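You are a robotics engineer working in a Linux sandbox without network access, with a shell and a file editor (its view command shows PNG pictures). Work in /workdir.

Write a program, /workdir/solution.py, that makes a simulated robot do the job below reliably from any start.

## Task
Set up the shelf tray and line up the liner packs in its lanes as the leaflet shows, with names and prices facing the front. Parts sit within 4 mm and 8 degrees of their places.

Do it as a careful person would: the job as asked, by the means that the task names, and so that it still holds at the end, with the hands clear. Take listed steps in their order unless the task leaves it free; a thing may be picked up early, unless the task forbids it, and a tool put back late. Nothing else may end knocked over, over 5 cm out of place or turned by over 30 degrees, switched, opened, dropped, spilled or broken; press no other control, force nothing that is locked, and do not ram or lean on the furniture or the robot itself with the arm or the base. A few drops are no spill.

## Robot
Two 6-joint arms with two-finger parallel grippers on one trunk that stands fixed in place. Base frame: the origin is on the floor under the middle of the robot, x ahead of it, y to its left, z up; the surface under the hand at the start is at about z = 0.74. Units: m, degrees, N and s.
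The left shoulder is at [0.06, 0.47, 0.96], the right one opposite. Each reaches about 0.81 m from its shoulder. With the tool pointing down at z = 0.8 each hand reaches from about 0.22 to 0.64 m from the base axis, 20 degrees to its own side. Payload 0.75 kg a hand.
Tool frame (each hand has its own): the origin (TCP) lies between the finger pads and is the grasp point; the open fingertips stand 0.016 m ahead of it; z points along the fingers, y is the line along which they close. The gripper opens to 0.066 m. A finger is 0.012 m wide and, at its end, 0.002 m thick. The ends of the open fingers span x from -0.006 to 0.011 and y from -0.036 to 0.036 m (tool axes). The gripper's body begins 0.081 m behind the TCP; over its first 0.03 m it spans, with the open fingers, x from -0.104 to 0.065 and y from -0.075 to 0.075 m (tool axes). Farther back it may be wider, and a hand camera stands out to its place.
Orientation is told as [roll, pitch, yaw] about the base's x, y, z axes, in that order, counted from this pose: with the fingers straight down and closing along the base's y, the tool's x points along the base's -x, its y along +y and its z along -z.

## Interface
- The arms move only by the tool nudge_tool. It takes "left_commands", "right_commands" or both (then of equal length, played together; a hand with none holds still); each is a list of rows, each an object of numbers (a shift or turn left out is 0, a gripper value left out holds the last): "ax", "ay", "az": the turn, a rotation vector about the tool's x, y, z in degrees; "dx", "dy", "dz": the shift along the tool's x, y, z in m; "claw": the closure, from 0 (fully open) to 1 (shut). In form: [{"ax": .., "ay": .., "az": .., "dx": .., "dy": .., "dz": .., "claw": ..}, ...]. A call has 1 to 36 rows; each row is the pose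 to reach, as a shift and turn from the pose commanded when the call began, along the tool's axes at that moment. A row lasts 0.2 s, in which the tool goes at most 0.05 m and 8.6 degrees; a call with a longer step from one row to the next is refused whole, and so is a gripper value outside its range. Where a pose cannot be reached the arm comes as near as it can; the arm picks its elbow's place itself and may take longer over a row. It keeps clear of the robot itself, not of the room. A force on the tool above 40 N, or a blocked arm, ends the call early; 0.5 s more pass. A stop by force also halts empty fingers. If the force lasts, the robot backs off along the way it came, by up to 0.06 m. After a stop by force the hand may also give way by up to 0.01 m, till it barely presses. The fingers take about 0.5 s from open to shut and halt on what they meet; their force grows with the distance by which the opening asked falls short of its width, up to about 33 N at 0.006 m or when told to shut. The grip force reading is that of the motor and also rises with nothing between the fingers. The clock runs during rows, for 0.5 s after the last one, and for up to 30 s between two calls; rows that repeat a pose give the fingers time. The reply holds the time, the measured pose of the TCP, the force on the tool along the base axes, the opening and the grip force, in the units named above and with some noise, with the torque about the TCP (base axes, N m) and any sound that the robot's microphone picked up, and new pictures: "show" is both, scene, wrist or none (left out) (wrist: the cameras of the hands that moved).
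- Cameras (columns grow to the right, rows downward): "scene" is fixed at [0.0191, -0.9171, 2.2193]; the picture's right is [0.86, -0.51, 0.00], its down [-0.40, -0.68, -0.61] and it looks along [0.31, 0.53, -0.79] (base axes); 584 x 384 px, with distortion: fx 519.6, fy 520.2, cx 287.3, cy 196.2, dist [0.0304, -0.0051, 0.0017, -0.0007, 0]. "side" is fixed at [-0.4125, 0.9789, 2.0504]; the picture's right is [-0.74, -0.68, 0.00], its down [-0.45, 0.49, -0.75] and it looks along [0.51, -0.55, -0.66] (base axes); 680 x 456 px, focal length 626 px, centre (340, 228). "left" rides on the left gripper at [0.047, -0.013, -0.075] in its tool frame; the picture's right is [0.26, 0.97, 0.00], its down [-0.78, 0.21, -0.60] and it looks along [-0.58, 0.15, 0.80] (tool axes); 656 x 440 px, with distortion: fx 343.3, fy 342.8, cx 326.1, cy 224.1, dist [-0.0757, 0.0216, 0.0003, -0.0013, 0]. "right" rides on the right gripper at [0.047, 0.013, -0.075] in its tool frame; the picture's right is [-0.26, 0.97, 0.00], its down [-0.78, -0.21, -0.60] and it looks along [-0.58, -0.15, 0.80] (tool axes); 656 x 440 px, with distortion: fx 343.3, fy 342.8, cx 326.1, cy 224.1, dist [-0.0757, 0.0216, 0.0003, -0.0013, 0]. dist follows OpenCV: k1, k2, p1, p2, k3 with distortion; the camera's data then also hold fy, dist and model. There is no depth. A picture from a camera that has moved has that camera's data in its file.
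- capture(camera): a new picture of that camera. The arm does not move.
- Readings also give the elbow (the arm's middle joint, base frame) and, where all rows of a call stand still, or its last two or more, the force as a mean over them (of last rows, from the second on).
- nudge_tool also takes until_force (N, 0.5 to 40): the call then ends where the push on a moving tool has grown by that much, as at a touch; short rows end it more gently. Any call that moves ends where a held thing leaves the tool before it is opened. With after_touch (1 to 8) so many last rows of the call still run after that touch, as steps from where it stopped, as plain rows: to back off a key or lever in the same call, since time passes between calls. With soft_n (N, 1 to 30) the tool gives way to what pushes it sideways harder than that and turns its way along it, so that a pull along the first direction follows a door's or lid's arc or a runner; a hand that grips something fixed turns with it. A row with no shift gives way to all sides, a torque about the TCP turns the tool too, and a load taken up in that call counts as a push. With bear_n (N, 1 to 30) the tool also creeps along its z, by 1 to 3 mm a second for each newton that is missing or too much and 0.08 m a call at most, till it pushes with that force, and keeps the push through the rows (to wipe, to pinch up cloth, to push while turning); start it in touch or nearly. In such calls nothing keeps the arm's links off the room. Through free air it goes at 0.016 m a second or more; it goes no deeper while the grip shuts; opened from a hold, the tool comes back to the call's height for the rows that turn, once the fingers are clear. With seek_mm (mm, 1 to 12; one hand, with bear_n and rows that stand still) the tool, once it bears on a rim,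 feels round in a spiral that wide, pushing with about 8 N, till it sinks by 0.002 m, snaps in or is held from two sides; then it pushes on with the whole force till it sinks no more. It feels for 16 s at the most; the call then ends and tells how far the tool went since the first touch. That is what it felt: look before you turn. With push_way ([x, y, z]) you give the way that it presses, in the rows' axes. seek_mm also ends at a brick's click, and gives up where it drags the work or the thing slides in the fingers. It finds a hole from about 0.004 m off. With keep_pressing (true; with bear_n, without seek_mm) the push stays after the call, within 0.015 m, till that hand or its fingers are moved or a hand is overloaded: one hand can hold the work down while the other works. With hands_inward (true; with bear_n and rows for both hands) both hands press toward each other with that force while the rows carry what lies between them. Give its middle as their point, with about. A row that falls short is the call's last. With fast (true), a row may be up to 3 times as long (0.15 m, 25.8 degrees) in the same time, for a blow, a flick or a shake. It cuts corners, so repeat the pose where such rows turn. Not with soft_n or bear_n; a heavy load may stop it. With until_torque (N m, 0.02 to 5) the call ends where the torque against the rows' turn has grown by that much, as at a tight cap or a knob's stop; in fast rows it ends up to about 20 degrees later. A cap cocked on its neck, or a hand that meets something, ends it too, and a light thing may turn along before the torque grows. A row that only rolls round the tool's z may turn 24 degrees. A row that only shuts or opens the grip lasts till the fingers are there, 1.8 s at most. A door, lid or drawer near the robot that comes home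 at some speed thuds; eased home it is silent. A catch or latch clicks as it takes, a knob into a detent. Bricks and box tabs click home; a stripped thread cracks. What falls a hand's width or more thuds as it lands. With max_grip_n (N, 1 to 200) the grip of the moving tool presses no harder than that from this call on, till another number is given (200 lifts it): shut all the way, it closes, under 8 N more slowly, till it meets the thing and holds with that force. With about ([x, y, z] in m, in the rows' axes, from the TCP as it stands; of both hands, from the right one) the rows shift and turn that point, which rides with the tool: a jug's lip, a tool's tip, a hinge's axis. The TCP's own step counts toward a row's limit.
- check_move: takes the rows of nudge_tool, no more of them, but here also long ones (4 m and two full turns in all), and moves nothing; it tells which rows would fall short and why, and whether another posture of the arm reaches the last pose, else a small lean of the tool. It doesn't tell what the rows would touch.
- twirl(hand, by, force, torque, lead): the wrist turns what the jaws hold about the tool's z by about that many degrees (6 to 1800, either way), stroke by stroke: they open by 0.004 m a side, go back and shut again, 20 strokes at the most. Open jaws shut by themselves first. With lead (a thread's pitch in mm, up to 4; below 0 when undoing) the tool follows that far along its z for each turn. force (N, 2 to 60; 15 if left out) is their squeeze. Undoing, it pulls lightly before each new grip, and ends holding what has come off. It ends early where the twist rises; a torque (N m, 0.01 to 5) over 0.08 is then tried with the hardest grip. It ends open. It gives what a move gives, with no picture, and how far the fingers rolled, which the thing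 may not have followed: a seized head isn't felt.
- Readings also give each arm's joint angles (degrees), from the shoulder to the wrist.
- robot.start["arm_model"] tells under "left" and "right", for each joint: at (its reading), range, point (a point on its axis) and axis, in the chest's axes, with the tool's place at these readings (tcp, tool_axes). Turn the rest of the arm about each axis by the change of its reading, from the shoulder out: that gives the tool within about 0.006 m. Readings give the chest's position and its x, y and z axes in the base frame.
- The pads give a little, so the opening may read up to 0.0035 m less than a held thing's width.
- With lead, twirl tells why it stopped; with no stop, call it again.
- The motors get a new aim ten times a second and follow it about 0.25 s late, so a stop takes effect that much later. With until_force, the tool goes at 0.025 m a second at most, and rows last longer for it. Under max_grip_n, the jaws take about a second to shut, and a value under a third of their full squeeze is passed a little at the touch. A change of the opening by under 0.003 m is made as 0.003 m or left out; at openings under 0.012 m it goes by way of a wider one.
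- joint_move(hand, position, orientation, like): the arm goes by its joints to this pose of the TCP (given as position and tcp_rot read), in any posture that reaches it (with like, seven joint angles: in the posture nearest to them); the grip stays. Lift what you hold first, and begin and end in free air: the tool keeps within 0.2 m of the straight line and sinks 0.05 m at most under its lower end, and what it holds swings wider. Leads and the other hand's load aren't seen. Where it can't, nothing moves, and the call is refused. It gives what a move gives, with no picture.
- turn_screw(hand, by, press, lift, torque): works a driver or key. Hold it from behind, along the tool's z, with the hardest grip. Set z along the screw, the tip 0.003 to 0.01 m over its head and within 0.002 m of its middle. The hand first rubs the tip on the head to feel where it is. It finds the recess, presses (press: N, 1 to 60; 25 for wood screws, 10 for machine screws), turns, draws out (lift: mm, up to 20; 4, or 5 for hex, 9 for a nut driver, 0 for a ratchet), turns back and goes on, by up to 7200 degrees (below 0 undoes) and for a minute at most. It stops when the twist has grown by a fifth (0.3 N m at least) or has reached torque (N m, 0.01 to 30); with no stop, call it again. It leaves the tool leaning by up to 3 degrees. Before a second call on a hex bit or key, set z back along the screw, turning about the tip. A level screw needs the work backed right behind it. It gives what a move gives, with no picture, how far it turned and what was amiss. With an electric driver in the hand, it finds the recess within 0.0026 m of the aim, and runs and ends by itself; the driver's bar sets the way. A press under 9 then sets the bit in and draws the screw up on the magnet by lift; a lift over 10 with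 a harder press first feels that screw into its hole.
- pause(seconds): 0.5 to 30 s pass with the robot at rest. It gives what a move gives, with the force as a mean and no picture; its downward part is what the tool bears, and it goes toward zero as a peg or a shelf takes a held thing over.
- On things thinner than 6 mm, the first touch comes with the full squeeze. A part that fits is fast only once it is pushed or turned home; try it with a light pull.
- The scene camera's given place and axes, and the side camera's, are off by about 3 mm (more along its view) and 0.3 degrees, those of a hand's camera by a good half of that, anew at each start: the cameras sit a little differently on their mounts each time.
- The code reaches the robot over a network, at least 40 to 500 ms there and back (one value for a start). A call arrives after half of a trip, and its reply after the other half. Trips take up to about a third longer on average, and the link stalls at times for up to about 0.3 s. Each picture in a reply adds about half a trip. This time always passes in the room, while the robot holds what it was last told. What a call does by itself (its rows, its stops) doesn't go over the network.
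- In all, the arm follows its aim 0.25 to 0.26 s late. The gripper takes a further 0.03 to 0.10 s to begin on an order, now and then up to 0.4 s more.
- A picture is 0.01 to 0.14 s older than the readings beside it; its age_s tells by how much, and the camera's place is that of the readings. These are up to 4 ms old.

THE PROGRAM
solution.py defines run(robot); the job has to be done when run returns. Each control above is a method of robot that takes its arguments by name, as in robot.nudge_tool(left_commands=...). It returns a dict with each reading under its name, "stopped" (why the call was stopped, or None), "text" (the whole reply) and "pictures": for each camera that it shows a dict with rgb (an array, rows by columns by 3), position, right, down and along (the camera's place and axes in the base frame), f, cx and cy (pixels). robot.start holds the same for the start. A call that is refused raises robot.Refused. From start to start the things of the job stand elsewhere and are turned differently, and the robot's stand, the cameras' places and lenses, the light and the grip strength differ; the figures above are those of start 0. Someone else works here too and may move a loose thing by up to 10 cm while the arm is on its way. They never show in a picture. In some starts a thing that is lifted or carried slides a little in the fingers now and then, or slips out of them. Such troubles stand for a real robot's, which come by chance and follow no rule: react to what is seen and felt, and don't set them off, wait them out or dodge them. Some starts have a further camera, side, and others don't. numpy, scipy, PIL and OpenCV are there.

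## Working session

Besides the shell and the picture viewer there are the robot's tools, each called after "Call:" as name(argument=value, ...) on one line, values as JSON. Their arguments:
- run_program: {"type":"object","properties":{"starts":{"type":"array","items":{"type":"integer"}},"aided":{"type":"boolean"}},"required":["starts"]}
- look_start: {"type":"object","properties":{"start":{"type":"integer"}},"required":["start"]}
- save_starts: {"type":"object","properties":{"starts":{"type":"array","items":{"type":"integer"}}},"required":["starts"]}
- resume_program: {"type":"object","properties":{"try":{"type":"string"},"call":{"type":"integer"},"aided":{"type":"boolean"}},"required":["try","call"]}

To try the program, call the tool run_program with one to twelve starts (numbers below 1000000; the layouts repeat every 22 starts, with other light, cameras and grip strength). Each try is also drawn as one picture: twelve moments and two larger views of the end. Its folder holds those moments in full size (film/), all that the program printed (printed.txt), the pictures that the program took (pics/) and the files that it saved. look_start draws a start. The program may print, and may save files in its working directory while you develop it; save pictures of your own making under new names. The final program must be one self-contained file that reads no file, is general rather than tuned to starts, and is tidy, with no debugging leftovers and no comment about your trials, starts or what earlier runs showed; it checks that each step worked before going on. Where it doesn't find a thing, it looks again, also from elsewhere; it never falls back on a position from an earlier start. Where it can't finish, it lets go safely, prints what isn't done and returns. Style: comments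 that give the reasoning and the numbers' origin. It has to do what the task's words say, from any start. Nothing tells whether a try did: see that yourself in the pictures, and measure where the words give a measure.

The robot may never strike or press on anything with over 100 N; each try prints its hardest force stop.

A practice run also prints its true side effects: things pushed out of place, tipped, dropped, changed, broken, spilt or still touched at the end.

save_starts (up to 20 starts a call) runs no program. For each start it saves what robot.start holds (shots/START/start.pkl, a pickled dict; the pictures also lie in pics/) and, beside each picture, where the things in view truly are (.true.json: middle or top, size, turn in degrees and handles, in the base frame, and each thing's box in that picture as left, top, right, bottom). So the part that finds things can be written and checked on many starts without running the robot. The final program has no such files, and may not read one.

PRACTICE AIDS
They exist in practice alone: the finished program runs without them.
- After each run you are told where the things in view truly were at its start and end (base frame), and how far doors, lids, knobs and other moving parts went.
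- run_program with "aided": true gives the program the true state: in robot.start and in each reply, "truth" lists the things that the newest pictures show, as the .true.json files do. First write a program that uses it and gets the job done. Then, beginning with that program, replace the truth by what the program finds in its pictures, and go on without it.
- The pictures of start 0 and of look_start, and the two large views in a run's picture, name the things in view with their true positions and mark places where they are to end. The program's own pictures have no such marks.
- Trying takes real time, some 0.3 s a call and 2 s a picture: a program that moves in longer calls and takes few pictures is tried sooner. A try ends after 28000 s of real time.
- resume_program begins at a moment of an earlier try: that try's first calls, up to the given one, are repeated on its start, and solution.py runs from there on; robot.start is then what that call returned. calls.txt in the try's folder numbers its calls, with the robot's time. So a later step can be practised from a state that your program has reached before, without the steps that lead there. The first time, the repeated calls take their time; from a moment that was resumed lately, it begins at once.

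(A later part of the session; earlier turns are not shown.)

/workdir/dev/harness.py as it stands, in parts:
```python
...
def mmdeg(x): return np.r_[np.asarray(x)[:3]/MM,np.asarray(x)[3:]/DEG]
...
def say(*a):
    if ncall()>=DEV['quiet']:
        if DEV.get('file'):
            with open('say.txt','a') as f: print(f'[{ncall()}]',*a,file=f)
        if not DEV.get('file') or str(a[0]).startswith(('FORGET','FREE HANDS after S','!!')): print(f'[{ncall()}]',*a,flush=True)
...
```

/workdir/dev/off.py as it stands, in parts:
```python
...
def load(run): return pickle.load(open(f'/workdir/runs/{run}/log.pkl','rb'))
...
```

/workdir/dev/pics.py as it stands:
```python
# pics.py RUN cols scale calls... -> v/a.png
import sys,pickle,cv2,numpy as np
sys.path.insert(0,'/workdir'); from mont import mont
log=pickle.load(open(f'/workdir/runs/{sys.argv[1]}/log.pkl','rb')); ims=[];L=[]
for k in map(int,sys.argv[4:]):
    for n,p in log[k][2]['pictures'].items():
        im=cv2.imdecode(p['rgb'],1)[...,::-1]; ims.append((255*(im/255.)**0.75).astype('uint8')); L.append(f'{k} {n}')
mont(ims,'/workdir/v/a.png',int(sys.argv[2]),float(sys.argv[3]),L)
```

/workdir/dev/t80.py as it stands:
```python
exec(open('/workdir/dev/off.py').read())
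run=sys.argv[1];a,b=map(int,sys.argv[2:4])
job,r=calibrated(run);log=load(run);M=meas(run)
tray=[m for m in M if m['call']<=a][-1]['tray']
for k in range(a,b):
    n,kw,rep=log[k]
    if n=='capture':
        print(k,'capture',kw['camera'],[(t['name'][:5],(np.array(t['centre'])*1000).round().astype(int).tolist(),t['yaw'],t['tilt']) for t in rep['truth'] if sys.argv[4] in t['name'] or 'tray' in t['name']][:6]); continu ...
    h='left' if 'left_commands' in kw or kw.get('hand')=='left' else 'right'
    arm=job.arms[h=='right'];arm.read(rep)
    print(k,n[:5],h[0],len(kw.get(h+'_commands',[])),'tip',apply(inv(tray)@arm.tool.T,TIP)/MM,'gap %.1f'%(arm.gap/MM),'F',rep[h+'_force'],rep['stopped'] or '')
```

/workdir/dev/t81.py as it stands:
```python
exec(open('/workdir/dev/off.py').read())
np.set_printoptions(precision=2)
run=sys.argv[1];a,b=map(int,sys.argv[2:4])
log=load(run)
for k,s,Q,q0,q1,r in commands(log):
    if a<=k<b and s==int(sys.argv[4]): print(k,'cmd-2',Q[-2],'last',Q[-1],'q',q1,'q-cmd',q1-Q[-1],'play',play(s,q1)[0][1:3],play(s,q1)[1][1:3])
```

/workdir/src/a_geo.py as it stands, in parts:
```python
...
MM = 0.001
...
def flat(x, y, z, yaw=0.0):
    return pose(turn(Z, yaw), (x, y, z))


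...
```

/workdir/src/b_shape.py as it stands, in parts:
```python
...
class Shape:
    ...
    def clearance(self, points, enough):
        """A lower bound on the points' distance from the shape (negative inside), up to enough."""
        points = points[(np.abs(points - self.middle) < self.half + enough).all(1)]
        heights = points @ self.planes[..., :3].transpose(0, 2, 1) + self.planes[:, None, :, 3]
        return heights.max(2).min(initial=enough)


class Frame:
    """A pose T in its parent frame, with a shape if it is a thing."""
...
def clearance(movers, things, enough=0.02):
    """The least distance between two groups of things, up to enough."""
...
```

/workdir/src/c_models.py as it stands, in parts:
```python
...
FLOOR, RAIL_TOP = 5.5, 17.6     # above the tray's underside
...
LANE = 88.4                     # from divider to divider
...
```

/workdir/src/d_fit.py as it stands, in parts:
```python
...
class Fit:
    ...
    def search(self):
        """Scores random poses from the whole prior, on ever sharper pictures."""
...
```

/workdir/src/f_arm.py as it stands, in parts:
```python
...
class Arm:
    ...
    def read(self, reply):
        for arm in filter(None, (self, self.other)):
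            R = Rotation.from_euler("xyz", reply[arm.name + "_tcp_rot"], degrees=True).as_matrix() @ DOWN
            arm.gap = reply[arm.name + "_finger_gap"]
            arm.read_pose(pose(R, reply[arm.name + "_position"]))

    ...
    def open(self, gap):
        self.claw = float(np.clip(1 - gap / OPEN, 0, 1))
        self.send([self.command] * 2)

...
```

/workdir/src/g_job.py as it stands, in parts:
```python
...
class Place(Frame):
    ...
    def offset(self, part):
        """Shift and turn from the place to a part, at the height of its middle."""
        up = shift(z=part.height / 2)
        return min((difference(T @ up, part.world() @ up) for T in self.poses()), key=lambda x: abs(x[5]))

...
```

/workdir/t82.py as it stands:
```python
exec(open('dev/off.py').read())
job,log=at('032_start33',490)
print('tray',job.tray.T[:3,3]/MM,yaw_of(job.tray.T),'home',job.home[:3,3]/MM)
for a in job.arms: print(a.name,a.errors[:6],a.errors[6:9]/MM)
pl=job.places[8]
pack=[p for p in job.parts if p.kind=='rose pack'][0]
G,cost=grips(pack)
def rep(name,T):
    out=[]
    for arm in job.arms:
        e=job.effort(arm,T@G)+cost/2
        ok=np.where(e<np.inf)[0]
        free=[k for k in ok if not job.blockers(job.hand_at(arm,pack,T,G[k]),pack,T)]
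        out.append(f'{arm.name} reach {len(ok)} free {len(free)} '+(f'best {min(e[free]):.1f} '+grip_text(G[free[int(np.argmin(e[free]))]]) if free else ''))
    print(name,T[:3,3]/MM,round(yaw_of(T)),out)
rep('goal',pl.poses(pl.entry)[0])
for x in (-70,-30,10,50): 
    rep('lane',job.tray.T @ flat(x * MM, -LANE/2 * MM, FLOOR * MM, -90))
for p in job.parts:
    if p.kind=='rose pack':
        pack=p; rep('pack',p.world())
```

```bash
cd /workdir && cat >> t82.py <<'EOF'
pack=[p for p in job.parts if p.kind=='rose pack'][1]
T=job.tray.T @ flat(-70 * MM, -LANE/2 * MM, FLOOR * MM, -90)
for o in job.parts:
    if o is not pack: print(o.kind, round(clearance([Frame(T,None,pack.shape)],[o])/MM,1), mmdeg(next((p.offset(o) for p in job.places if p.part is o),np.zeros(6))))
EOF
python3 t82.py | tail -15; cat src/b_shape.py | sed -n 1,125p | grep -n "def clearance" -A25
```

```text
pack [554.6 113.2 747.8] -91 ['left reach 58 free 23 best 0.2 tip [ 0.  0. 39.] tilt 24 lean -0 cam 0.4', 'right reach 0 free 0 ']
plain pack 20.0 [ 0.8  1.4  0.8 -0.   0.   0.3]
plain pack 13.7 [ 1.4  0.1  0.5 -0.1 -0.1  0.3]
rose pack 20.0 [0. 0. 0. 0. 0. 0.]
rose pack 20.0 [0. 0. 0. 0. 0. 0.]
rose pack 20.0 [0. 0. 0. 0. 0. 0.]
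plain pack 16.0 [-0.7 -1.2  0.4 -0.1 -0.1  0.2]
divider 6.9 [ 0.3 -1.9 -0.4  4.7  0.1 -0. ]
divider 20.0 [ 1.3 -1.   0.1  4.5  0.2 -0. ]
divider 2.9 [ 0.9 -1.4  0.1  4.7  0.1 -0. ]
back plate 20.0 [ 0.5 -1.9 -0.   3.1 -0.  -0.1]
fence 20.0 [0. 0. 0. 0. 0. 0.]
rose ticket 20.0 [0. 0. 0. 0. 0. 0.]
plain ticket 20.0 [0. 0. 0. 0. 0. 0.]
plain pack 20.0 [ 1.4  1.3  0.9 -0.2 -0.1 -0.2]
82:    def clearance(self, points, enough):
83-        """A lower bound on the points' distance from the shape (negative inside), up to enough."""
84-        points = points[(np.abs(points - self.middle) < self.half + enough).all(1)]
85-        heights = points @ self.planes[..., :3].transpose(0, 2, 1) + self.planes[:, None, :, 3]
86-        return heights.max(2).min(initial=enough)
87-
88-
89-class Frame:
90-    """A pose T in its parent frame, with a shape if it is a thing."""
91-
92-    def __init__(self, T, parent=None, shape=None):
93-        self.T, self.parent, self.shape = T, parent, shape
94-
95-    def world(self):
96-        return self.T if self.parent is None else self.parent.world() @ self.T
97-
98-    def within(self, other):
99-        return self is other or (self.parent is not None and self.parent.within(other))
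100-
101-    def put(self, T, parent=None):
102-        """Sets the pose in the base frame, and the frame that it rides with from here on."""
103-        self.T, self.parent = T if parent is None else inv(parent.world()) @ T, parent
104-
105-
106-def cast(things, origin, rays):
107-    """Distance along each ray to the first thing hit, and the colour there."""
--
117:def clearance(movers, things, enough=0.02):
118-    """The least distance between two groups of things, up to enough."""
119-    for thing in things:
120-        to_thing = inv(thing.world())
121-        for mover in movers:
122-            T, a, b = to_thing @ mover.world(), mover.shape, thing.shape
123-            if (np.abs(apply(T, a.middle) - b.middle) < b.half + np.abs(T[:3, :3]) @ a.half + enough).all():
124-                enough = min(b.clearance(apply(T, a.samples), enough), a.clearance(apply(inv(T), b.corners), enough))
125-    return enough
```

```bash
cd /workdir && grep -n "" runs/032_start36/say.txt | awk -F: '{ $1=""; print }' | awk '{n=substr($1,2,length($1)-2)+0; if(n>=640) print}' | cut -c1-170 | head -130; cat t80.py
```

```text
 [643]  put at [-122.     0.     8.5] tip [ 0.9 -0.  23.9] tilt 24 lean -0 cam 0.4
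 [659]   released fence[430,47,754,91] true-est [-0.4  1.9  0.5] yaw 90.0 tilt 5
 [659] DONE fence [-0.5  2.3  0.3 -0.9 -0.   0.3] TRUE [ 1.  -0.   0.5] yaw 90.0 tilt 5 t 1550.3
 [659] grasp R plain ticket[420,-262,748,-90] tip [ 0.  0. 22.] tilt -12 lean 0 cam 0.2
 [670]  put at [-136.8  -44.2    5.5] tip [-0.1  0.  21.9] tilt -12 lean -0 cam 0.2
 [677]     fit plain ticket BAD 0.00 n=0 moved [-0.3  0.1 -0.3 -0.1 -0.1  0. ] sd [2.2 1.3 2.  1.2 2.  0.5]
 [677]     fit plain ticket BAD 0.80 n=8 moved [-1.3  0.1 -0.7 -0.  -0.7 -0. ] sd [5.6 1.1 3.2 1.2 5.7 0.5]
 [677]    measure l False plain ticket[418,4,754,-90] held true-est [-1.7  2.   0.4] yaw -90.0 tilt 0
 [681]     fit plain ticket BAD 0.00 n=0 moved [0. 0. 0. 0. 0. 0.] sd [2.  3.  0.5 4.  0.2 0.7]
 [681]     fit plain ticket BAD 0.00 n=0 moved [0. 0. 0. 0. 0. 0.] sd [2.  2.  5.  4.  4.  0.7]
 [681]    measure l False plain ticket[417,4,753,-90]  true-est [-1.8  2.5  0.5] yaw -90.0 tilt 0
 [687]   released plain ticket[417,4,753,-90] true-est [-2.   2.   0.5] yaw -90.0 tilt 0
 [687] grasp L plain ticket[417,4,753,-90] tip [ 0.  0. 22.] tilt 12 lean -0 cam 0.2
 [690]     fit plain ticket BAD 0.00 n=0 moved [0. 0. 0. 0. 0. 0.] sd [2.  3.  0.5 4.  0.2 0.7]
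 [690]     fit plain ticket BAD 0.00 n=0 moved [0. 0. 0. 0. 0. 0.] sd [2.  2.  5.  4.  4.  0.7]
 [690]    measure l False plain ticket[417,4,753,-90]  true-est [-1.9  2.   0.5] yaw -90.0 tilt 0
 [700]  put at [-136.8   44.2    5.5] tip [-0.8 -0.  20.6] tilt 12 lean -0 cam 0.2
 [709]     fit plain ticket BAD 0.00 n=0 moved [ 0.9  0.4 -0.7 -0.1  0.8 -0. ] sd [2.2 1.3 2.  1.2 2.  0.5]
 [709]     fit plain ticket BAD 0.00 n=0 moved [-0.1  0.   0.2 -0.   0.4 -0. ] sd [6.6 1.2 3.4 1.2 6.9 0.5]
 [709]    measure r False plain ticket[417,91,754,-90] held true-est [-2.1  1.1 -0.2] yaw -90.0 tilt 0
 [713]   released plain ticket[417,91,753,-90] true-est [-2.   0.9  0.5] yaw -90.0 tilt 0
 [713] DONE plain ticket [ 0.4  0.6  0.1 -0.3 -0.  -0.1] TRUE [ 2.2 -0.2  0.5] yaw -90.0 tilt 0 t 1681.3
 [713] grasp R rose ticket[421,-151,748,-90] tip [ 0.  0. 22.] tilt -12 lean 0 cam 0.2
 [723]  put at [-136.8  -44.2    5.5] tip [-0.3  0.  21.7] tilt -12 lean -0 cam 0.2
 [731]     fit rose ticket BAD 0.75 n=9 moved [ 0.1 -0.1 -0.  -0.  -0.1  0. ] sd [1.8 0.8 1.6 1.1 1.9 0.5]
 [731]     fit rose ticket BAD 0.77 n=10 moved [ 1.4  0.1  0.8 -0.  -3.   0. ] sd [3.8 1.1 3.4 1.2 6.5 0.5]
 [731]    measure l False rose ticket[418,4,754,-90] held true-est [-1.8  2.1  0.3] yaw -90.0 tilt 0
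 [735]     fit rose ticket BAD 1.00 n=11 moved [-0.4  0.2 -0.  -0.3 -0.  -0.1] sd [1.2 1.  0.5 2.1 0.2 0.5]
 [735]     fit rose ticket BAD 1.00 n=10 moved [-0.2  0.2 -0.7 -0.4 -0.3 -0.1] sd [1.8 1.  2.  2.4 3.8 0.5]
 [735]    measure l False rose ticket[417,4,754,-90]  true-est [-0.9  2.3  0.5] yaw -90.0 tilt 0
 [737]   released rose ticket[417,4,753,-90] true-est [-1.   1.8  0.5] yaw -90.0 tilt 0
 [737] DONE rose ticket [-0.4  0.2  0.2 -0.6 -0.1 -0.1] TRUE [-0.2  0.8  0.5] yaw -90.0 tilt 0 t 1739.6
 [766] INSPECT back plate True [ 0.  -1.2  0.5  2.   0.  -0.1] TRUE [-0.  -1.9  0.5] yaw 90.0 tilt 0
 [766] INSPECT divider True [ 1.3 -0.5  0.6  0.1 -0.   0.1] TRUE [-1.  -0.4  0.5] yaw -90.0 tilt 0
 [766] INSPECT divider True [-0.1 -1.1  0.5  4.3  0.1  0. ] TRUE [0.  1.  0.5] yaw -90.0 tilt 3
 [766] INSPECT divider True [ 0.1 -1.3  0.1  4.1  0.  -0.1] TRUE [ 0.  -0.6  0.5] yaw -90.0 tilt 5
 [766] INSPECT plain pack True [-0.1 -1.  -0.1 -0.1 -0.   1. ] TRUE [ 0.2 -2.   1. ] yaw -89.0 tilt 0
 [766] INSPECT plain pack True [ 1.4 -1.4  0.  -0.1 -0.1  0.9] TRUE [ 1.2 -1.8  1. ] yaw -89.0 tilt 0
 [766] INSPECT plain pack True [ 0.7 -1.   0.2 -0.1  0.   0.5] TRUE [ 1.2 -1.6  1. ] yaw -89.0 tilt 0
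 [766] INSPECT plain pack True [ 0.1 -0.4  0.3 -0.1 -0.   0.6] TRUE [ 1.2 -1.4  1. ] yaw -89.0 tilt 0
 [766] INSPECT rose pack True [ 0.2 -1.4  0.2 -0.1 -0.   0.5] TRUE [-0.2 -2.   1. ] yaw -89.0 tilt 0
 [766] INSPECT rose pack True [ 0.2 -1.   0.2 -0.1 -0.   1.1] TRUE [-0.2 -1.8  1. ] yaw -89.0 tilt 0
 [766] INSPECT rose pack True [ 0.5  0.2 -0.  -0.1 -0.1 -0.2] TRUE [ 0.8 -1.6  1. ] yaw -90.0 tilt 0
 [766] INSPECT rose pack False [ 1.8  6.1 -0.5 -0.2 -0.  -2.3] TRUE [2.8 5.6 1. ] yaw -92.0 tilt 0
 [766] INSPECT fence True [-0.1 -1.2 -0.1  5.6  0.1 -0.1] TRUE [1.  1.  0.5] yaw 90.0 tilt 5
 [766] INSPECT plain ticket True [ 1.1  0.5 -0.2  0.4 -0.1 -0.1] TRUE [ 1.2 -0.2  0.5] yaw -90.0 tilt 0
 [766] INSPECT rose ticket True [-1.3 -0.8 -0.1  2.8 -0.1  0. ] TRUE [-0.2  0.8  0.5] yaw -90.0 tilt 0
 [766] slide [array([ 1.8,  6.1, -0.5, -0.2, -0. , -2.3])]
 [766] grasp L rose pack[479,2,753,-92] tip [ 0.  0. 50.] tilt 30 lean -0 cam 0.5
 [776]   picked False gap 53.9
 [776] slide [array([ 2.2,  6.1, -0.5, -0.1, -0.1, -2.6])]
 [776] grasp L rose pack[479,2,753,-92] tip [ 0.  0. 50.] tilt 30 lean -0 cam 0.5
 [796]   released rose pack[473,3,754,-89] true-est [-2.1  1.6  0.8] yaw -89.0 tilt 0
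 [796] DONE rose pack [-0.  -0.3 -0.1 -0.1 -0.1  0.4] TRUE [ 0.8 -0.4  1. ] yaw -89.0 tilt 0 t 1851.7
 [824]     fit rose ticket BAD 0.59 n=17 moved [-0.6 -0.  -0.  -0.4 -0.   0. ] sd [1.  1.1 0.5 1.8 0.2 0.5]
 [824] INSPECT back plate True [ 0.  -1.2  0.5  2.   0.  -0.1] TRUE [-0.  -1.9  0.5] yaw 90.0 tilt 0
 [824] INSPECT divider True [ 1.3 -0.5  0.6  0.1 -0.   0.1] TRUE [-1.  -0.4  0.5] yaw -90.0 tilt 0
 [824] INSPECT divider True [-0.1 -1.1  0.5  4.3  0.1  0. ] TRUE [0.  1.  0.5] yaw -90.0 tilt 3
 [824] INSPECT divider True [ 0.1 -1.3  0.1  4.1  0.  -0.1] TRUE [ 0.  -0.6  0.5] yaw -90.0 tilt 5
 [824] INSPECT plain pack True [-0.3 -1.1 -0.8 -0.2 -0.1  0.6] TRUE [ 0.2 -2.   1. ] yaw -89.0 tilt 0
 [824] INSPECT plain pack True [ 1.2 -1.4 -0.6 -0.1 -0.1  0.8] TRUE [ 1.2 -1.8  1. ] yaw -89.0 tilt 0
 [824] INSPECT plain pack True [ 0.4 -1.3 -0.4 -0.1 -0.1  0.5] TRUE [ 1.2 -1.6  1. ] yaw -89.0 tilt 0
 [824] INSPECT plain pack True [-0.1 -0.5 -0.4 -0.2 -0.1  0.4] TRUE [ 1.2 -1.4  1. ] yaw -89.0 tilt 0
 [824] INSPECT rose pack True [-1.1 -1.8 -0.3  0.  -0.   2.5] TRUE [-0.2 -2.   1. ] yaw -89.0 tilt 0
 [824] INSPECT rose pack True [-0.4 -1.2 -0.6 -0.1 -0.2  0.6] TRUE [-0.2 -1.8  1. ] yaw -89.0 tilt 0
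 [824] INSPECT rose pack False [ 4.8  4.4 -0.3 -0.1 -0.2  3.7] TRUE [5.8 4.4 1. ] yaw -89.0 tilt 0
 [824] INSPECT rose pack True [ 0.4  0.3 -0.4 -0.2 -0.   0.6] TRUE [ 0.8 -0.4  1. ] yaw -89.0 tilt 0
 [824] INSPECT fence True [-0.1 -3.1 -0.   1.   0.1 -0.1] TRUE [1.  1.  0.5] yaw 90.0 tilt 5
 [824] INSPECT plain ticket True [ 1.   0.5 -0.1  0.1 -0.1 -0.1] TRUE [ 2.2 -0.2  0.5] yaw -90.0 tilt 0
 [824] INSPECT rose ticket True [-2.3 -1.  -2.1  0.2 -2.5  0.2] TRUE [-0.2  0.8  0.5] yaw -90.0 tilt 0
 [824] slide [array([ 4.8,  4.4, -0.3, -0.1, -0.2,  3.7])]
 [824] grasp L rose pack[537,-1,754,-86] tip [ 0.  0. 50.] tilt 48 lean -0 cam 0.7
 [834]   picked False gap 54.1
 [834] slide [array([ 5.8,  4.5, -0.7, -0.2, -0.1,  0.1])]
 [834] grasp L rose pack[537,-1,753,-90] tip [ 0.  0. 50.] tilt 48 lean -0 cam 0.7
 [844]   picked False gap 54.1
 [844] slide [array([ 6.1,  4.5, -0.4, -0.1, -0.1,  0.2])]
 [844] grasp L rose pack[537,-2,753,-89] tip [ 0.  0. 50.] tilt 48 lean -0 cam 0.7
 [858]   picked False gap 54.1
 [858] slide [array([ 6. ,  4.4, -0.7, -0.2, -0.1,  0.2])]
 [858] grasp L rose pack[537,-2,753,-89] tip [ 0.  0. 50.] tilt 48 lean -0 cam 0.7
 [886]   released rose pack[532,5,753,-88] true-est [-2.6  0.8  1.2] yaw -89.0 tilt 0
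 [886] DONE rose pack [-1.4 -0.4 -0.5 -0.1 -0.   1.4] TRUE [-0.2 -1.6  1. ] yaw -89.0 tilt 0 t 2006.3
 [917] INSPECT back plate True [ 0.  -1.2  0.5  2.   0.  -0.1] TRUE [-0.  -1.9  0.5] yaw 90.0 tilt 0
 [917] INSPECT divider True [ 1.3 -0.5  0.6  0.1 -0.   0.1] TRUE [-1.  -0.4  0.5] yaw -90.0 tilt 0
 [917] INSPECT divider True [-0.1 -1.1  0.5  4.3  0.1  0. ] TRUE [0.  1.  0.5] yaw -90.0 tilt 3
 [917] INSPECT divider True [ 0.1 -1.3  0.1  4.1  0.  -0.1] TRUE [ 0.  -0.6  0.5] yaw -90.0 tilt 5
 [917] INSPECT plain pack True [-0.2 -0.9 -0.7 -0.2 -0.1  1. ] TRUE [ 0.2 -2.   1. ] yaw -89.0 tilt 0
 [917] INSPECT plain pack True [ 1.3 -1.3 -0.5 -0.1 -0.1  0.8] TRUE [ 1.2 -1.8  1. ] yaw -89.0 tilt 0
 [917] INSPECT plain pack True [ 0.7 -1.1 -0.5 -0.2 -0.1  0.6] TRUE [ 1.2 -1.6  1. ] yaw -89.0 tilt 0
 [917] INSPECT plain pack True [ 0.1 -0.6  0.  -0.2 -0.1  0.6] TRUE [ 1.2 -1.4  1. ] yaw -89.0 tilt 0
 [917] INSPECT rose pack True [-0.5 -0.7 -0.1 -0.1 -0.   5.2] TRUE [ 0.8 -1.   1. ] yaw -87.0 tilt 0
 [917] INSPECT rose pack False [ 8.8  7.8 -0.5 -0.3  0.1  1.9] TRUE [8.8 7.2 1. ] yaw -88.0 tilt 0
 [917] INSPECT rose pack True [-1.3 -0.7 -0.1 -0.3 -0.1  1.4] TRUE [-0.2 -1.6  1. ] yaw -89.0 tilt 0
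 [917] INSPECT rose pack True [ 0.6 -1.5 -0.2 -0.3 -0.1  0.9] TRUE [ 1.8 -2.4  1. ] yaw -89.0 tilt 0
 [917] INSPECT fence True [-0.1 -2.   0.1  3.   0.1 -0. ] TRUE [1.  1.  0.5] yaw 90.0 tilt 5
 [917] INSPECT plain ticket True [ 0.9  0.4  0.1  0.  -0.1 -0.2] TRUE [ 2.2 -0.2  0.5] yaw -90.0 tilt 0
 [917] INSPECT rose ticket True [-1.1  0.   0.2 -1.1 -0.1  0.1] TRUE [-0.2  0.8  0.5] yaw -90.0 tilt 0
 [917] FREE HANDS after Nonecat: t80.py: No such file or directory
```

```bash
cd /workdir && ls; ls dev; grep -n "INSPECT rose\|push\|tray off\|fence" runs/032_start36/say.txt | awk -F: '{ $1=""; print }' | cut -c1-170 | awk '{n=substr($1,2,length($1)-2)+0; if(n>=540 && n<=660) print}'
```

```text
crop.py
dev
lst.py
lst2.py
mk.sh
mont.py
old
pics
runs
shots
solution.py
src
start0
t82.py
v
arm0.py
ba.pkl
ba.py
base.py
cal.pkl
cal009.pkl
e1.py
e2.py
ed.py
ef.py
fake.py
geo.py
grab.py
harness.py
kin.py
mounts.pkl
moves.py
off.py
pics.py
plan1.py
plan2.py
plan3.py
t1.py
t10.py
t11.py
t12.py
t13.py
t14.py
t15.py
t16.py
t17.py
t18.pkl
t18.py
t19.py
t2.py
t20.py
t21.py
t22.py
t23.py
t24.py
t25.py
t26.py
t27.py
t28.py
t29.py
t3.py
t30.py
t31.py
t32.py
t33.py
t34.py
t35.py
t36.py
t37.py
t38.py
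t4.py
t40.py
t41.py
t42.py
t43.py
t44.py
t45.py
t46.py
t47.py
t48.py
t49.py
t5.py
t50.py
t51.py
t52.py
t53.py
t54.py
t55.py
t6.py
t60.py
t61.py
t62.py
t63.py
t64.py
t65.py
t66.py
t67.py
t68.py
t69.py
t7.py
t70.py
t71.py
t72.py
t73.py
t74.py
t75.py
t76.py
t77.py
t78.py
t79.py
t8.py
t80.py
t81.py
t9.py
tl.py
traym.py
vz.py
x_body.txt
 [568] push left [ 1.4 -7.4 -0.1 -0.2 -0.   0.2] tip [  0.  -30.   29.5] tilt 0 lean 0 cam -0.4
 [599] INSPECT rose pack True [ 0.5 -0.5 -0.  -0.1  0.   0.3] TRUE [ 0.1 -1.2  1. ] yaw -90.0 tilt 0
 [599] INSPECT rose pack True [ 0.5 -0.6 -0.1 -0.   0.   0.7] TRUE [ 1.1 -0.   1. ] yaw -90.0 tilt 0
 [599] INSPECT rose pack True [ 0.4 -0.4 -0.2 -0.   0.   0.3] TRUE [1.2 0.2 1. ] yaw -90.0 tilt 0
 [599] INSPECT rose pack True [ 1.7 -1.4  0.1 -0.1  0.   0.4] TRUE [ 3.2 -0.6  1. ] yaw -90.0 tilt 0
 [632] tray off goal by [ 0.3  0.  -0.1  0.   0.   0.3]
 [632] grasp R fence[591,-321,748,0] tip [ 0.  0. 24.] tilt 24 lean -0 cam 0.4
 [659]   released fence[430,47,754,91] true-est [-0.4  1.9  0.5] yaw 90.0 tilt 5
 [659] DONE fence [-0.5  2.3  0.3 -0.9 -0.   0.3] TRUE [ 1.  -0.   0.5] yaw 90.0 tilt 5 t 1550.3
```

```bash
cd /workdir && mv t82.py dev/; cat dev/t80.py; python3 dev/t80.py 032_start36 632 766 "rose" 2>&1 | cut -c1-250 | head -120
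```

```text
exec(open('/workdir/dev/off.py').read())
run=sys.argv[1];a,b=map(int,sys.argv[2:4])
job,r=calibrated(run);log=load(run);M=meas(run)
tray=[m for m in M if m['call']<=a][-1]['tray']
for k in range(a,b):
    n,kw,rep=log[k]
    if n=='capture':
        print(k,'capture',kw['camera'],[(t['name'][:5],(np.array(t['centre'])*1000).round().astype(int).tolist(),t['yaw'],t['tilt']) for t in rep['truth'] if sys.argv[4] in t['name'] or 'tray' in t['name']][:6]); continue
    h='left' if 'left_commands' in kw or kw.get('hand')=='left' else 'right'
    arm=job.arms[h=='right'];arm.read(rep)
    print(k,n[:5],h[0],len(kw.get(h+'_commands',[])),'tip',apply(inv(tray)@arm.tool.T,TIP)/MM,'gap %.1f'%(arm.gap/MM),'F',rep[h+'_force'],rep['stopped'] or '')
632 capture right [('rose ', [470, 4, 784], -89.0, 0), ('rose ', [647, 6, 784], -89.0, 0), ('rose ', [529, 5, 784], -90.0, 0), ('rose ', [588, 5, 784], -89.0, 0), ('shelf', [551, 50, 757], -90.0, 0)]
633 nudge l 26 tip [-253.6  450.4  267. ] gap 66.0 F [1.8, -0.8, 0.0] 
634 nudge r 16 tip [  -2.2 -435.8  144. ] gap 66.0 F [-1.3, -0.6, -1.7] 
635 capture right [('rose ', [470, 4, 784], -89.0, 0), ('rose ', [647, 6, 784], -89.0, 0), ('rose ', [529, 5, 784], -90.0, 0), ('rose ', [588, 5, 784], -89.0, 0)]
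636 nudge r 36 tip [  12.1 -408.9   85.1] gap 66.0 F [18.5, 3.9, -2.2] 
637 nudge r 16 tip [  37.  -370.6  109.3] gap 66.0 F [-7.4, -3.5, -4.0] 
638 nudge r 2 tip [  37.3 -371.2  109.7] gap 24.0 F [-0.4, -0.3, -0.7] 
639 nudge r 9 tip [  36.8 -370.    48.3] gap 24.0 F [-6.8, -1.6, -1.8] 
640 nudge r 8 tip [  38.  -369.8   24.1] gap 24.0 F [-1.7, -1.5, -2.4] 
641 nudge r 4 tip [  38.9 -370.5   24.8] gap 1.9 F [5.4, 2.6, 0.7] 
642 nudge r 8 tip [  40.1 -370.2   44.5] gap 1.9 F [7.5, 1.8, -1.9] 
643 nudge r 9 tip [  40.7 -369.3  109.8] gap 1.9 F [5.8, 2.1, -0.6] 
644 nudge r 36 tip [ -22.1 -128.6  168. ] gap 1.9 F [-19.0, -16.0, -4.1] 
645 nudge r 27 tip [-124.1    1.   116.9] gap 1.9 F [9.9, 10.9, 0.4] 
646 nudge r 8 tip [-124.     0.1   65.9] gap 1.9 F [5.0, 6.0, -1.8] 
647 nudge l 32 tip [-19.8 109.6 158.7] gap 66.0 F [6.0, -0.6, -1.8] 
648 capture left [('rose ', [470, 4, 784], -89.0, 0), ('rose ', [647, 6, 784], -89.0, 0), ('rose ', [529, 5, 784], -90.0, 0), ('rose ', [588, 5, 784], -89.0, 0), ('shelf', [551, 50, 757], -90.0, 0)]
649 nudge r 7 tip [-124.2    2.1   51.3] gap 1.9 F [-6.1, -4.5, -1.1] 
650 nudge r 5 tip [-123.3    1.9   49.8] gap 1.9 F [-5.6, -5.9, -1.7] 
651 nudge r 5 tip [-123.1    1.1   49.7] gap 1.9 F [-2.8, -4.7, -1.9] 
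652 nudge r 5 tip [-123.5    1.3   49.8] gap 1.9 F [4.9, 5.8, -1.3] 
653 nudge r 5 tip [-124.9    0.9   47.6] gap 1.9 F [-5.5, -5.2, -2.6] 
654 nudge r 9 tip [-123.4    0.3   28.8] gap 1.9 F [-9.5, -11.9, -0.9] 
655 capture left [('rose ', [470, 4, 784], -90.0, 0), ('rose ', [647, 6, 784], -89.0, 0), ('rose ', [529, 5, 784], -90.0, 0), ('rose ', [588, 5, 784], -89.0, 0), ('shelf', [551, 50, 757], -90.0, 0)]
656 nudge r 2 tip [-124.     0.5   29. ] gap 5.8 F [-6.1, -7.9, -0.1] 
657 nudge r 9 tip [-123.4    1.5   52.5] gap 5.8 F [13.5, 17.4, -1.3] 
658 nudge r 9 tip [-123.8    1.6  113.9] gap 5.8 F [-9.8, -11.7, -3.6] 
659 capture left [('rose ', [477, 3, 784], -92.0, 0), ('rose ', [647, 6, 784], -89.0, 0), ('rose ', [529, 5, 784], -90.0, 0), ('rose ', [588, 6, 784], -89.0, 0), ('shelf', [551, 50, 757], -90.0, 0)]
660 nudge l 32 tip [-253.2  449.9  268.4] gap 66.0 F [1.3, 0.3, -0.1] 
661 nudge r 2 tip [-123.4    3.1  116. ] gap 66.0 F [10.8, 13.6, 3.3] 
662 nudge r 18 tip [-173.4 -272.   102.2] gap 66.0 F [7.5, 5.4, 0.5] 
663 capture right [('rose ', [477, 3, 784], -92.0, 0), ('rose ', [647, 6, 784], -89.0, 0), ('rose ', [529, 5, 784], -90.0, 0), ('rose ', [588, 6, 784], -89.0, 0), ('shelf', [551, 50, 757], -90.0, 0)]
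664 nudge r 18 tip [-131.1 -309.6  107.4] gap 66.0 F [3.1, 1.2, -2.0] 
665 nudge r 2 tip [-132.3 -310.4  107.2] gap 23.6 F [-1.2, -1.6, -2.4] 
666 nudge r 9 tip [-133.2 -309.1   46.4] gap 23.6 F [0.8, 0.9, -2.2] 
667 nudge r 8 tip [-133.4 -309.7   22. ] gap 23.6 F [-1.8, -0.6, -0.7] 
668 nudge r 4 tip [-132.3 -309.8   22.4] gap 1.9 F [-1.4, -0.8, -0.6] 
669 nudge r 8 tip [-131.2 -308.8   42. ] gap 1.9 F [10.8, 5.4, -2.2] 
670 nudge r 9 tip [-130.4 -307.9  107.4] gap 1.9 F [10.2, 3.9, -0.8] 
671 nudge r 16 tip [-135.6  -45.1  111.3] gap 1.9 F [-7.2, -9.1, -2.9] 
672 nudge r 8 tip [-135.1  -45.1   61.6] gap 1.9 F [0.2, -1.8, -1.7] 
673 nudge l 21 tip [-174.1  124.2  200.1] gap 66.0 F [-3.1, 1.5, -2.7] 
674 capture left [('rose ', [477, 3, 784], -92.0, 0), ('rose ', [647, 6, 784], -89.0, 0), ('rose ', [529, 5, 784], -90.0, 0), ('rose ', [588, 6, 784], -89.0, 0), ('shelf', [552, 50, 757], -90.0, 0)]
675 nudge r 7 tip [-136.6  -44.6   43.3] gap 1.9 F [-3.9, -5.0, -1.2] 
676 nudge r 10 tip [-135.5  -43.7   27.3] gap 1.9 F [-2.4, -4.2, 1.0] 
677 capture left [('rose ', [477, 3, 784], -92.0, 0), ('rose ', [647, 6, 784], -89.0, 0), ('rose ', [529, 5, 784], -90.0, 0), ('rose ', [588, 6, 784], -89.0, 0), ('shelf', [552, 50, 757], -90.0, 0)]
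678 nudge r 2 tip [-135.3  -44.6   27.4] gap 5.8 F [-5.3, -6.6, -0.2] 
679 nudge r 9 tip [-135.4  -44.8   51.7] gap 5.8 F [2.9, 4.1, -0.5] 
680 nudge r 9 tip [-135.1  -44.7  114. ] gap 5.8 F [-6.6, -9.4, -3.8] 
681 capture left [('rose ', [477, 3, 784], -92.0, 0), ('rose ', [647, 6, 784], -89.0, 0), ('rose ', [529, 5, 784], -90.0, 0), ('rose ', [588, 6, 784], -89.0, 0), ('shelf', [552, 50, 757], -90.0, 0)]
682 nudge l 10 tip [-174.1  124.9  179.2] gap 66.0 F [-1.4, -0.4, -2.5] 
683 capture left [('rose ', [477, 3, 784], -92.0, 0), ('rose ', [647, 6, 784], -89.0, 0), ('rose ', [529, 5, 784], -90.0, 0), ('rose ', [588, 6, 784], -89.0, 0), ('shelf', [552, 50, 757], -90.0, 0)]
684 nudge l 18 tip [-232.1   98.1  301.6] gap 66.0 F [0.8, -0.6, -1.6] 
685 capture left [('rose ', [477, 3, 784], -92.0, 0), ('rose ', [647, 6, 784], -89.0, 0), ('rose ', [529, 5, 784], -90.0, 0), ('rose ', [588, 6, 784], -89.0, 0), ('shelf', [552, 50, 757], -90.0, 0)]
686 nudge l 14 tip [-212.9  192.9  248.2] gap 66.0 F [1.9, 0.5, -0.5] 
687 capture left [('rose ', [477, 3, 784], -92.0, 0), ('rose ', [647, 6, 784], -89.0, 0), ('rose ', [529, 5, 784], -90.0, 0), ('rose ', [588, 6, 784], -89.0, 0), ('shelf', [552, 50, 757], -90.0, 0)]
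688 nudge r 35 tip [-257.1 -547.2  265.5] gap 5.8 F [-2.8, -1.5, -3.5] 
689 nudge l 13 tip [-154.1   31.1  152.2] gap 66.0 F [-0.1, -1.8, -0.3] 
690 capture left [('rose ', [477, 3, 784], -92.0, 0), ('rose ', [647, 6, 784], -89.0, 0), ('rose ', [529, 5, 784], -90.0, 0), ('rose ', [588, 6, 784], -89.0, 0), ('shelf', [552, 50, 757], -90.0, 0)]
691 nudge l 27 tip [-170.7  -54.7  152.3] gap 66.0 F [-3.3, 8.4, -4.2] 
692 capture left [('rose ', [477, 3, 784], -92.0, 0), ('rose ', [647, 6, 784], -89.0, 0), ('rose ', [529, 5, 784], -90.0, 0), ('rose ', [588, 6, 784], -89.0, 0), ('shelf', [552, 50, 757], -90.0, 0)]
693 nudge l 13 tip [-136.5  -44.5  114.3] gap 66.0 F [-3.9, 3.2, -1.6] 
694 nudge l 2 tip [-135.2  -44.1  114.5] gap 8.5 F [9.1, -9.9, 2.0] 
695 nudge l 9 tip [-136.5  -43.5   49. ] gap 8.5 F [4.8, -5.1, -1.5] 
696 nudge l 5 tip [-135.3  -44.7   51.9] gap 8.5 F [8.2, -11.1, -0.3] 
697 nudge l 8 tip [-135.9  -43.3   26.2] gap 8.5 F [-6.8, 8.6, -3.0] 
698 nudge l 4 tip [-135.8  -43.6   26.7] gap 1.9 F [-2.7, 2.3, -0.4] 
699 nudge l 8 tip [-135.9  -44.4   45.5] gap 1.9 F [12.6, -15.2, -1.0] 
700 nudge l 9 tip [-135.6  -44.8  110.4] gap 1.9 F [-1.9, 2.5, -2.9] 
701 nudge l 10 tip [-135.5   44.4  111.9] gap 1.9 F [-2.7, 1.1, -2.7] 
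702 nudge l 8 tip [-135.5   44.7   61.2] gap 1.9 F [-7.7, 6.9, -2.2] 
703 nudge r 2 tip [-256.6 -547.   267.3] gap 65.5 F [-2.0, 0.1, 0.7] 
704 nudge r 26 tip [-178.1 -127.   197.9] gap 65.5 F [-0.4, 0.0, -1.2] 
705 capture right [('rose ', [477, 3, 784], -92.0, 0), ('rose ', [647, 6, 784], -89.0, 0), ('rose ', [529, 5, 784], -90.0, 0), ('rose ', [588, 6, 784], -89.0, 0), ('shelf', [552, 50, 757], -90.0, 0)]
706 nudge l 7 tip [-136.9   44.    41.4] gap 1.9 F [-1.7, 1.1, -1.9] 
707 nudge l 5 tip [-135.6   44.6   41.7] gap 1.9 F [9.1, -8.5, -2.4] 
708 nudge l 10 tip [-135.6   43.6   26.1] gap 1.9 F [-2.8, 1.9, 3.5] 
709 capture right [('rose ', [477, 3, 784], -92.0, 0), ('rose ', [647, 6, 784], -89.0, 0), ('rose ', [529, 5, 784], -90.0, 0), ('rose ', [588, 6, 784], -89.0, 0), ('shelf', [552, 50, 757], -90.0, 0)]
710 nudge l 2 tip [-135.6   43.2   26.2] gap 5.8 F [-1.0, 0.2, 2.4] 
711 nudge l 9 tip [-135.1   43.1   50.3] gap 5.8 F [6.5, -5.9, 0.2] 
712 nudge l 9 tip [-133.6   42.4  112.1] gap 5.8 F [5.9, -6.0, -0.7] 
713 capture right [('rose ', [477, 3, 784], -92.0, 0), ('rose ', [647, 6, 784], -89.0, 0), ('rose ', [529, 5, 784], -90.0, 0), ('rose ', [588, 5, 784], -89.0, 0), ('shelf', [552, 50, 757], -90.0, 0)]
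714 nudge l 32 tip [-253.8  450.9  268.8] gap 5.8 F [2.9, 0.8, 0.0] 
715 nudge r 14 tip [-176.9 -233.   102.8] gap 65.5 F [-1.7, -0.9, -1.2] 
716 capture right [('rose ', [477, 3, 784], -92.0, 0), ('rose ', [647, 6, 784], -89.0, 0), ('rose ', [529, 5, 784], -90.0, 0), ('rose ', [588, 5, 784], -89.0, 0), ('shelf', [552, 50, 757], -90.0, 0)]
717 nudge r 32 tip [-133.5 -199.8  107.4] gap 65.5 F [-5.3, -4.3, -3.5] 
718 nudge r 2 tip [-133.5 -199.8  107.7] gap 24.5 F [-7.5, -4.6, -3.2] 
719 nudge r 9 tip [-132.2 -199.3   46.1] gap 24.5 F [-2.0, -0.8, -2.4] 
720 nudge r 8 tip [-132.3 -199.3   21.8] gap 24.5 F [-0.5, 0.4, -3.0] 
721 nudge r 4 tip [-132.4 -199.4   21.9] gap 1.9 F [0.4, 0.6, 0.2] 
722 nudge r 8 tip [-131.  -198.8   42. ] gap 1.9 F [9.3, 4.9, -0.6] 
723 nudge r 9 tip [-130.5 -198.2  107. ] gap 1.9 F [4.1, 3.0, -0.1] 
724 nudge r 13 tip [-135.9  -44.2  112.1] gap 1.9 F [-6.6, -8.8, -3.5] 
725 nudge r 8 tip [-135.5  -44.7   62.9] gap 1.9 F [-2.2, -2.1, -1.6] 
726 nudge l 2 tip [-253.8  450.4  269.2] gap 66.0 F [-1.2, 0.6, -0.1] 
727 nudge l 21 tip [-174.5  124.7  201.7] gap 66.0 F [-5.9, 3.5, -4.3] 
728 capture left [('rose ', [477, 3, 784], -92.0, 0), ('rose ', [647, 6, 784], -89.0, 0), ('rose ', [529, 5, 784], -90.0, 0), ('rose ', [588, 5, 784], -89.0, 0), ('shelf', [552, 50, 757], -90.0, 0)]
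729 nudge r 7 tip [-136.3  -44.2   43.5] gap 1.9 F [-5.5, -5.4, -2.4] 
730 nudge r 10 tip [-135.4  -43.7   26.8] gap 1.9 F [3.1, 2.9, 3.8] 
731 capture left [('rose ', [477, 3, 784], -92.0, 0), ('rose ', [647, 6, 784], -89.0, 0), ('rose ', [529, 5, 784], -90.0, 0), ('rose ', [588, 6, 784], -89.0, 0), ('shelf', [552, 50, 757], -90.0, 0)]
732 nudge r 2 tip [-135.8  -43.7   27. ] gap 5.8 F [-8.4, -10.3, -0.5] 
733 nudge r 9 tip [-135.1  -44.    50.7] gap 5.8 F [3.6, 5.3, -1.9] 
734 nudge r 9 tip [-135.1  -42.7  111. ] gap 5.8 F [14.6, 18.0, 2.1] 
735 capture left [('rose ', [477, 3, 784], -92.0, 0), ('rose ', [647, 6, 784], -89.0, 0), ('rose ', [529, 5, 784], -90.0, 0), ('rose ', [588, 6, 784], -89.0, 0), ('shelf', [552, 50, 757], -90.0, 0)]
736 nudge l 10 tip [-173.7  125.2  179.8] gap 66.0 F [3.7, -3.5, 0.9] 
737 capture left [('rose ', [477, 3, 784], -92.0, 0), ('rose ', [647, 6, 784], -89.0, 0), ('rose ', [529, 5, 784], -90.0, 0), ('rose ', [588, 6, 784], -89.0, 0), ('shelf', [552, 50, 757], -90.0, 0)]
738 nudge r 35 tip [-256.6 -547.   266.7] gap 5.8 F [3.3, 0.5, 2.3] 
739 nudge l 33 tip [-97.6  30.6 244. ] gap 66.0 F [-1.2, 5.5, -3.7] 
740 capture left [('rose ', [477, 3, 784], -92.0, 0), ('rose ', [647, 6, 784], -89.0, 0), ('rose ', [529, 5, 784], -90.0, 0), ('rose ', [588, 6, 784], -89.0, 0), ('shelf', [552, 50, 757], -90.0, 0)]
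741 nudge l 8 tip [-18.   37.4 180.8] gap 66.0 F [2.3, -2.8, -1.8] 
742 capture left [('rose ', [477, 3, 784], -92.0, 0), ('rose ', [647, 6, 784], -89.0, 0), ('rose ', [529, 5, 784], -90.0, 0), ('rose ', [588, 6, 784], -89.0, 0), ('shelf', [552, 50, 757], -90.0, 0)]
743 nudge l 12 tip [-10.9  17.4 189.3] gap 66.0 F [12.2, -14.6, 1.7] 
744 capture left [('rose ', [477, 3, 784], -92.0, 0), ('rose ', [647, 6, 784], -89.0, 0), ('rose ', [529, 5, 784], -90.0, 0), ('rose ', [588, 6, 784], -89.0, 0), ('shelf', [552, 50, 757], -90.0, 0)]
745 nudge l 10 tip [-32.5  28.  190.3] gap 66.0 F [3.8, -5.1, -0.7] 
746 capture left [('rose ', [477, 3, 784], -92.0, 0), ('rose ', [647, 6, 784], -89.0, 0), ('rose ', [529, 5, 784], -90.0, 0), ('rose ', [588, 6, 784], -89.0, 0), ('shelf', [552, 50, 757], -90.0, 0)]
747 nudge l 11 tip [-123.9   18.6  254.9] gap 66.0 F [5.3, -8.9, 1.0] 
748 capture left [('rose ', [477, 3, 784], -92.0, 0), ('rose ', [647, 6, 784], -89.0, 0), ('rose ', [529, 5, 784], -90.0, 0), ('rose ', [588, 6, 784], -89.0, 0), ('shelf', [552, 50, 757], -90.0, 0)]
749 nudge l 11 tip [-23.  -19.4 180.1] gap 66.0 F [7.7, -12.9, 1.6] 
750 capture left [('rose ', [477, 3, 784], -92.0, 0), ('rose ', [647, 6, 784], -89.0, 0), ('rose ', [529, 5, 784], -90.0, 0), ('rose ', [588, 6, 784], -89.0, 0), ('shelf', [552, 50, 757], -90.0, 0)]
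751 nudge l 10 tip [-112.4  -18.3  353.3] gap 66.0 F [-4.2, 8.2, -5.5] 
```

```bash
cd /workdir && cat > dev/t83.py <<'EOF'
import sys,glob,pickle,re,numpy as np
np.set_printoptions(precision=1,suppress=True,linewidth=200)
for d in sorted(sum((glob.glob(f'/workdir/runs/{p}*') for p in sys.argv[1:]),[])):
    try: say=open(d+'/say.txt').read()
    except: 
        try: say=open(d+'/printed.txt').read()
        except: continue
    m=re.search(r'\[(\d+)\] grasp (\w) fence.*?(tip.*)',say); e=re.search(r'\[(\d+)\] DONE fence',say)
    if not m or not e: continue
    log=pickle.load(open(d+'/log.pkl','rb'))
    def packs(ks):
        out={}
        for k in ks:
            r=log[k][2]
            if not r.get('pictures'): continue
            tr=next((t for t in r.get('truth',[]) if 'tray' in t['name']),None)
            if not tr: continue
            for t in r['truth']:
                x=(np.array(t['centre'])-tr['centre'])*1000
                if 'pack' in t['name'] and -100<x[0]<-55 and abs(x[1])<70 and t['name'][:4] not in out: out[t['name'][:4]]=np.r_[x[:2],t['yaw']]
            if len(out)==2: break
        return out
    a=packs(range(int(m[1]),0,-1)); b=packs(range(int(e[1]),len(log))); c=packs(range(len(log)-1,0,-1))
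    puts=re.findall(r'put at \[-122.*?(tip.*)',say)
    print(d[-12:],m[2],puts[-1] if puts else m[3],'|',*[f'{k} {a[k]} d {b[k]-a[k]}' for k in sorted(a) if k in b])
EOF
python3 dev/t83.py 029 030 031 032
```

```text
s/029_start9 R tip [-58.4  -0.   22.7] tilt 6 lean -0 cam -0.1 | plai [-82.  46. -90.] d [0. 0. 0.] rose [-82. -44. -89.] d [0. 0. 0.]
/030_start10 R tip [-28.7   0.   23.7] tilt 18 lean -0 cam -0.3 | plai [-81.  44. -90.] d [0. 0. 0.] rose [-82. -43. -90.] d [1. 0. 0.]
/030_start12 R tip [-57.5   0.   24.6] tilt 6 lean -0 cam -0.1 | plai [-81.  42. -90.] d [0. 0. 0.] rose [-81. -44. -90.] d [0. 0. 0.]
/030_start13 R tip [-29.1  -0.   24. ] tilt 18 lean -0 cam -0.3 | plai [-83.  42. -89.] d [0. 0. 0.] rose [-83. -45. -89.] d [2. 0. 1.]
/030_start14 R tip [-0.8 -0.  23.1] tilt 24 lean -0 cam 0.4 | plai [-80.  45. -90.] d [-1.  0.  0.] rose [-79. -43. -90.] d [-1.  0.  0.]
/030_start15 R tip [-57.9   0.   23.2] tilt 6 lean 0 cam -0.1 | plai [-81.  43. -89.] d [0. 0. 0.] rose [-81. -44. -90.] d [0. 0. 0.]
/030_start16 R tip [-28.3  -0.   25.4] tilt 18 lean -0 cam 0.3 | plai [-82.  45. -89.] d [0. 0. 0.] rose [-80. -45. -90.] d [0. 0. 0.]
/031_start17 R tip [-29.2  -0.   24.1] tilt 18 lean -0 cam -0.3 | plai [-81.  44. -90.] d [0. 0. 0.] rose [-81. -43. -90.] d [0. 0. 0.]
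/031_start18 R tip [-0.5  0.  24. ] tilt -6 lean -0 cam 0.1 | plai [-81.  41. -89.] d [0. 0. 0.] rose [-81. -45. -90.] d [0. 0. 0.]
/031_start19 R tip [-28.3  -0.   25.1] tilt 6 lean 0 cam -0.1 | plai [-81.  45. -89.] d [0. 0. 0.] rose [-79. -43. -90.] d [0. 0. 0.]
/031_start21 R tip [-27.8  -0.   25.1] tilt 18 lean 0 cam -0.3 | plai [-82.  43. -89.] d [0. 0. 0.] rose [-81. -44. -90.] d [0. 0. 0.]
/031_start23 R tip [-0.4  0.  23.2] tilt -6 lean -0 cam 0.1 | plai [-81.  45. -89.] d [-1.  0.  0.] rose [-79. -45. -90.] d [-1.  0.  0.]
/031_start24 R tip [-29.2  -0.   23.9] tilt 6 lean 0 cam -0.1 | plai [-80.  44. -90.] d [0. 0. 0.] rose [-79. -43. -90.] d [0. 0. 0.]
/032_start25 R tip [-30.6   0.   22.1] tilt -0 lean -0 cam 0.0 | plai [-80.  43. -89.] d [0. 0. 0.] rose [-82. -45. -90.] d [0. 0. 0.]
/032_start26 R tip [-56.3   0.   24.6] tilt 6 lean -0 cam -0.1 | plai [-81.  42. -89.] d [0. 0. 0.] rose [-80. -46. -89.] d [0. 0. 0.]
/032_start27 R tip [-57.6   0.   23.5] tilt 6 lean -0 cam -0.1 | plai [-81.  44. -90.] d [0. 0. 0.] rose [-78. -43. -90.] d [0. 0. 0.]
/032_start28 R tip [-28.1  -0.   23.5] tilt 18 lean 0 cam -0.3 | plai [-82.  44. -90.] d [0. 0. 0.] rose [-79. -45. -90.] d [0. 0. 0.]
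/032_start29 R tip [-58.9   0.   24.2] tilt 6 lean -0 cam -0.1 | plai [-81.  44. -90.] d [0. 0. 0.] rose [-81. -43. -90.] d [0. 0. 0.]
/032_start30 R tip [-58.   -0.   24.2] tilt 6 lean 0 cam -0.1 | plai [-82.  43. -89.] d [0. 0. 0.] rose [-81. -45. -90.] d [0. 0. 0.]
/032_start31 R tip [-57.    0.   24.5] tilt 6 lean 0 cam -0.1 | plai [-82.  44. -89.] d [0. 0. 0.] rose [-81. -45. -90.] d [0. 0. 0.]
/032_start32 R tip [-28.   -0.   25.8] tilt 18 lean 0 cam -0.3 | plai [-81.  44. -90.] d [0. 0. 0.] rose [-82. -43. -90.] d [0. 0. 0.]
/032_start34 R tip [-56.5   0.   25.7] tilt 6 lean 0 cam -0.1 | plai [-82.  43. -89.] d [0. 0. 0.] rose [-81. -44. -90.] d [0. 0. 0.]
/032_start35 R tip [-29.6   0.   24.1] tilt 18 lean 0 cam -0.3 | plai [-81.  44. -90.] d [0. 0. 0.] rose [-79. -43. -90.] d [0. 0. 0.]
/032_start36 R tip [ 0.9 -0.  23.9] tilt 24 lean -0 cam 0.4 | plai [-81.  43. -89.] d [0. 0. 0.] rose [-81. -46. -89.] d [ 7. -1. -3.]
```

```bash
cd /workdir && python3 dev/pics.py 032_start36 2 1.2 648 655 659 674; python3 dev/t81.py 032_start36 654 659 -1 | cut -c1-200 | head -60
```

```text
654 cmd-2 [ 51.74  53.93  58.99  13.09  45.06 132.65] last [ 51.74  52.66  58.53  12.96  45.26 132.76] q [ 51.69  54.21  58.94  12.89  45.57 132.72] q-cmd [-0.06  1.54  0.41 -0.07  0.31 -0.04] play [1
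656 cmd-2 [ 51.74  52.66  58.53  12.96  45.26 132.76] last [ 51.74  52.66  58.53  12.96  45.26 132.76] q [ 51.61  54.2   58.93  13.41  45.68 132.31] q-cmd [-0.13  1.54  0.4   0.45  0.42 -0.44] play [1
657 cmd-2 [ 51.6   49.08  57.48  12.66  48.43 133.45] last [ 51.6   50.34  57.94  12.79  48.22 133.34] q [ 51.62  52.1   58.36  12.9   48.03 133.05] q-cmd [ 0.02  1.76  0.42  0.11 -0.19 -0.29] play [1
658 cmd-2 [ 51.61  44.72  53.9   11.3   55.88 135.66] last [ 51.61  45.99  54.37  11.42  55.67 135.55] q [ 51.66  47.43  55.15  11.48  55.54 135.46] q-cmd [ 0.05  1.44  0.79  0.05 -0.13 -0.09] play [1
```

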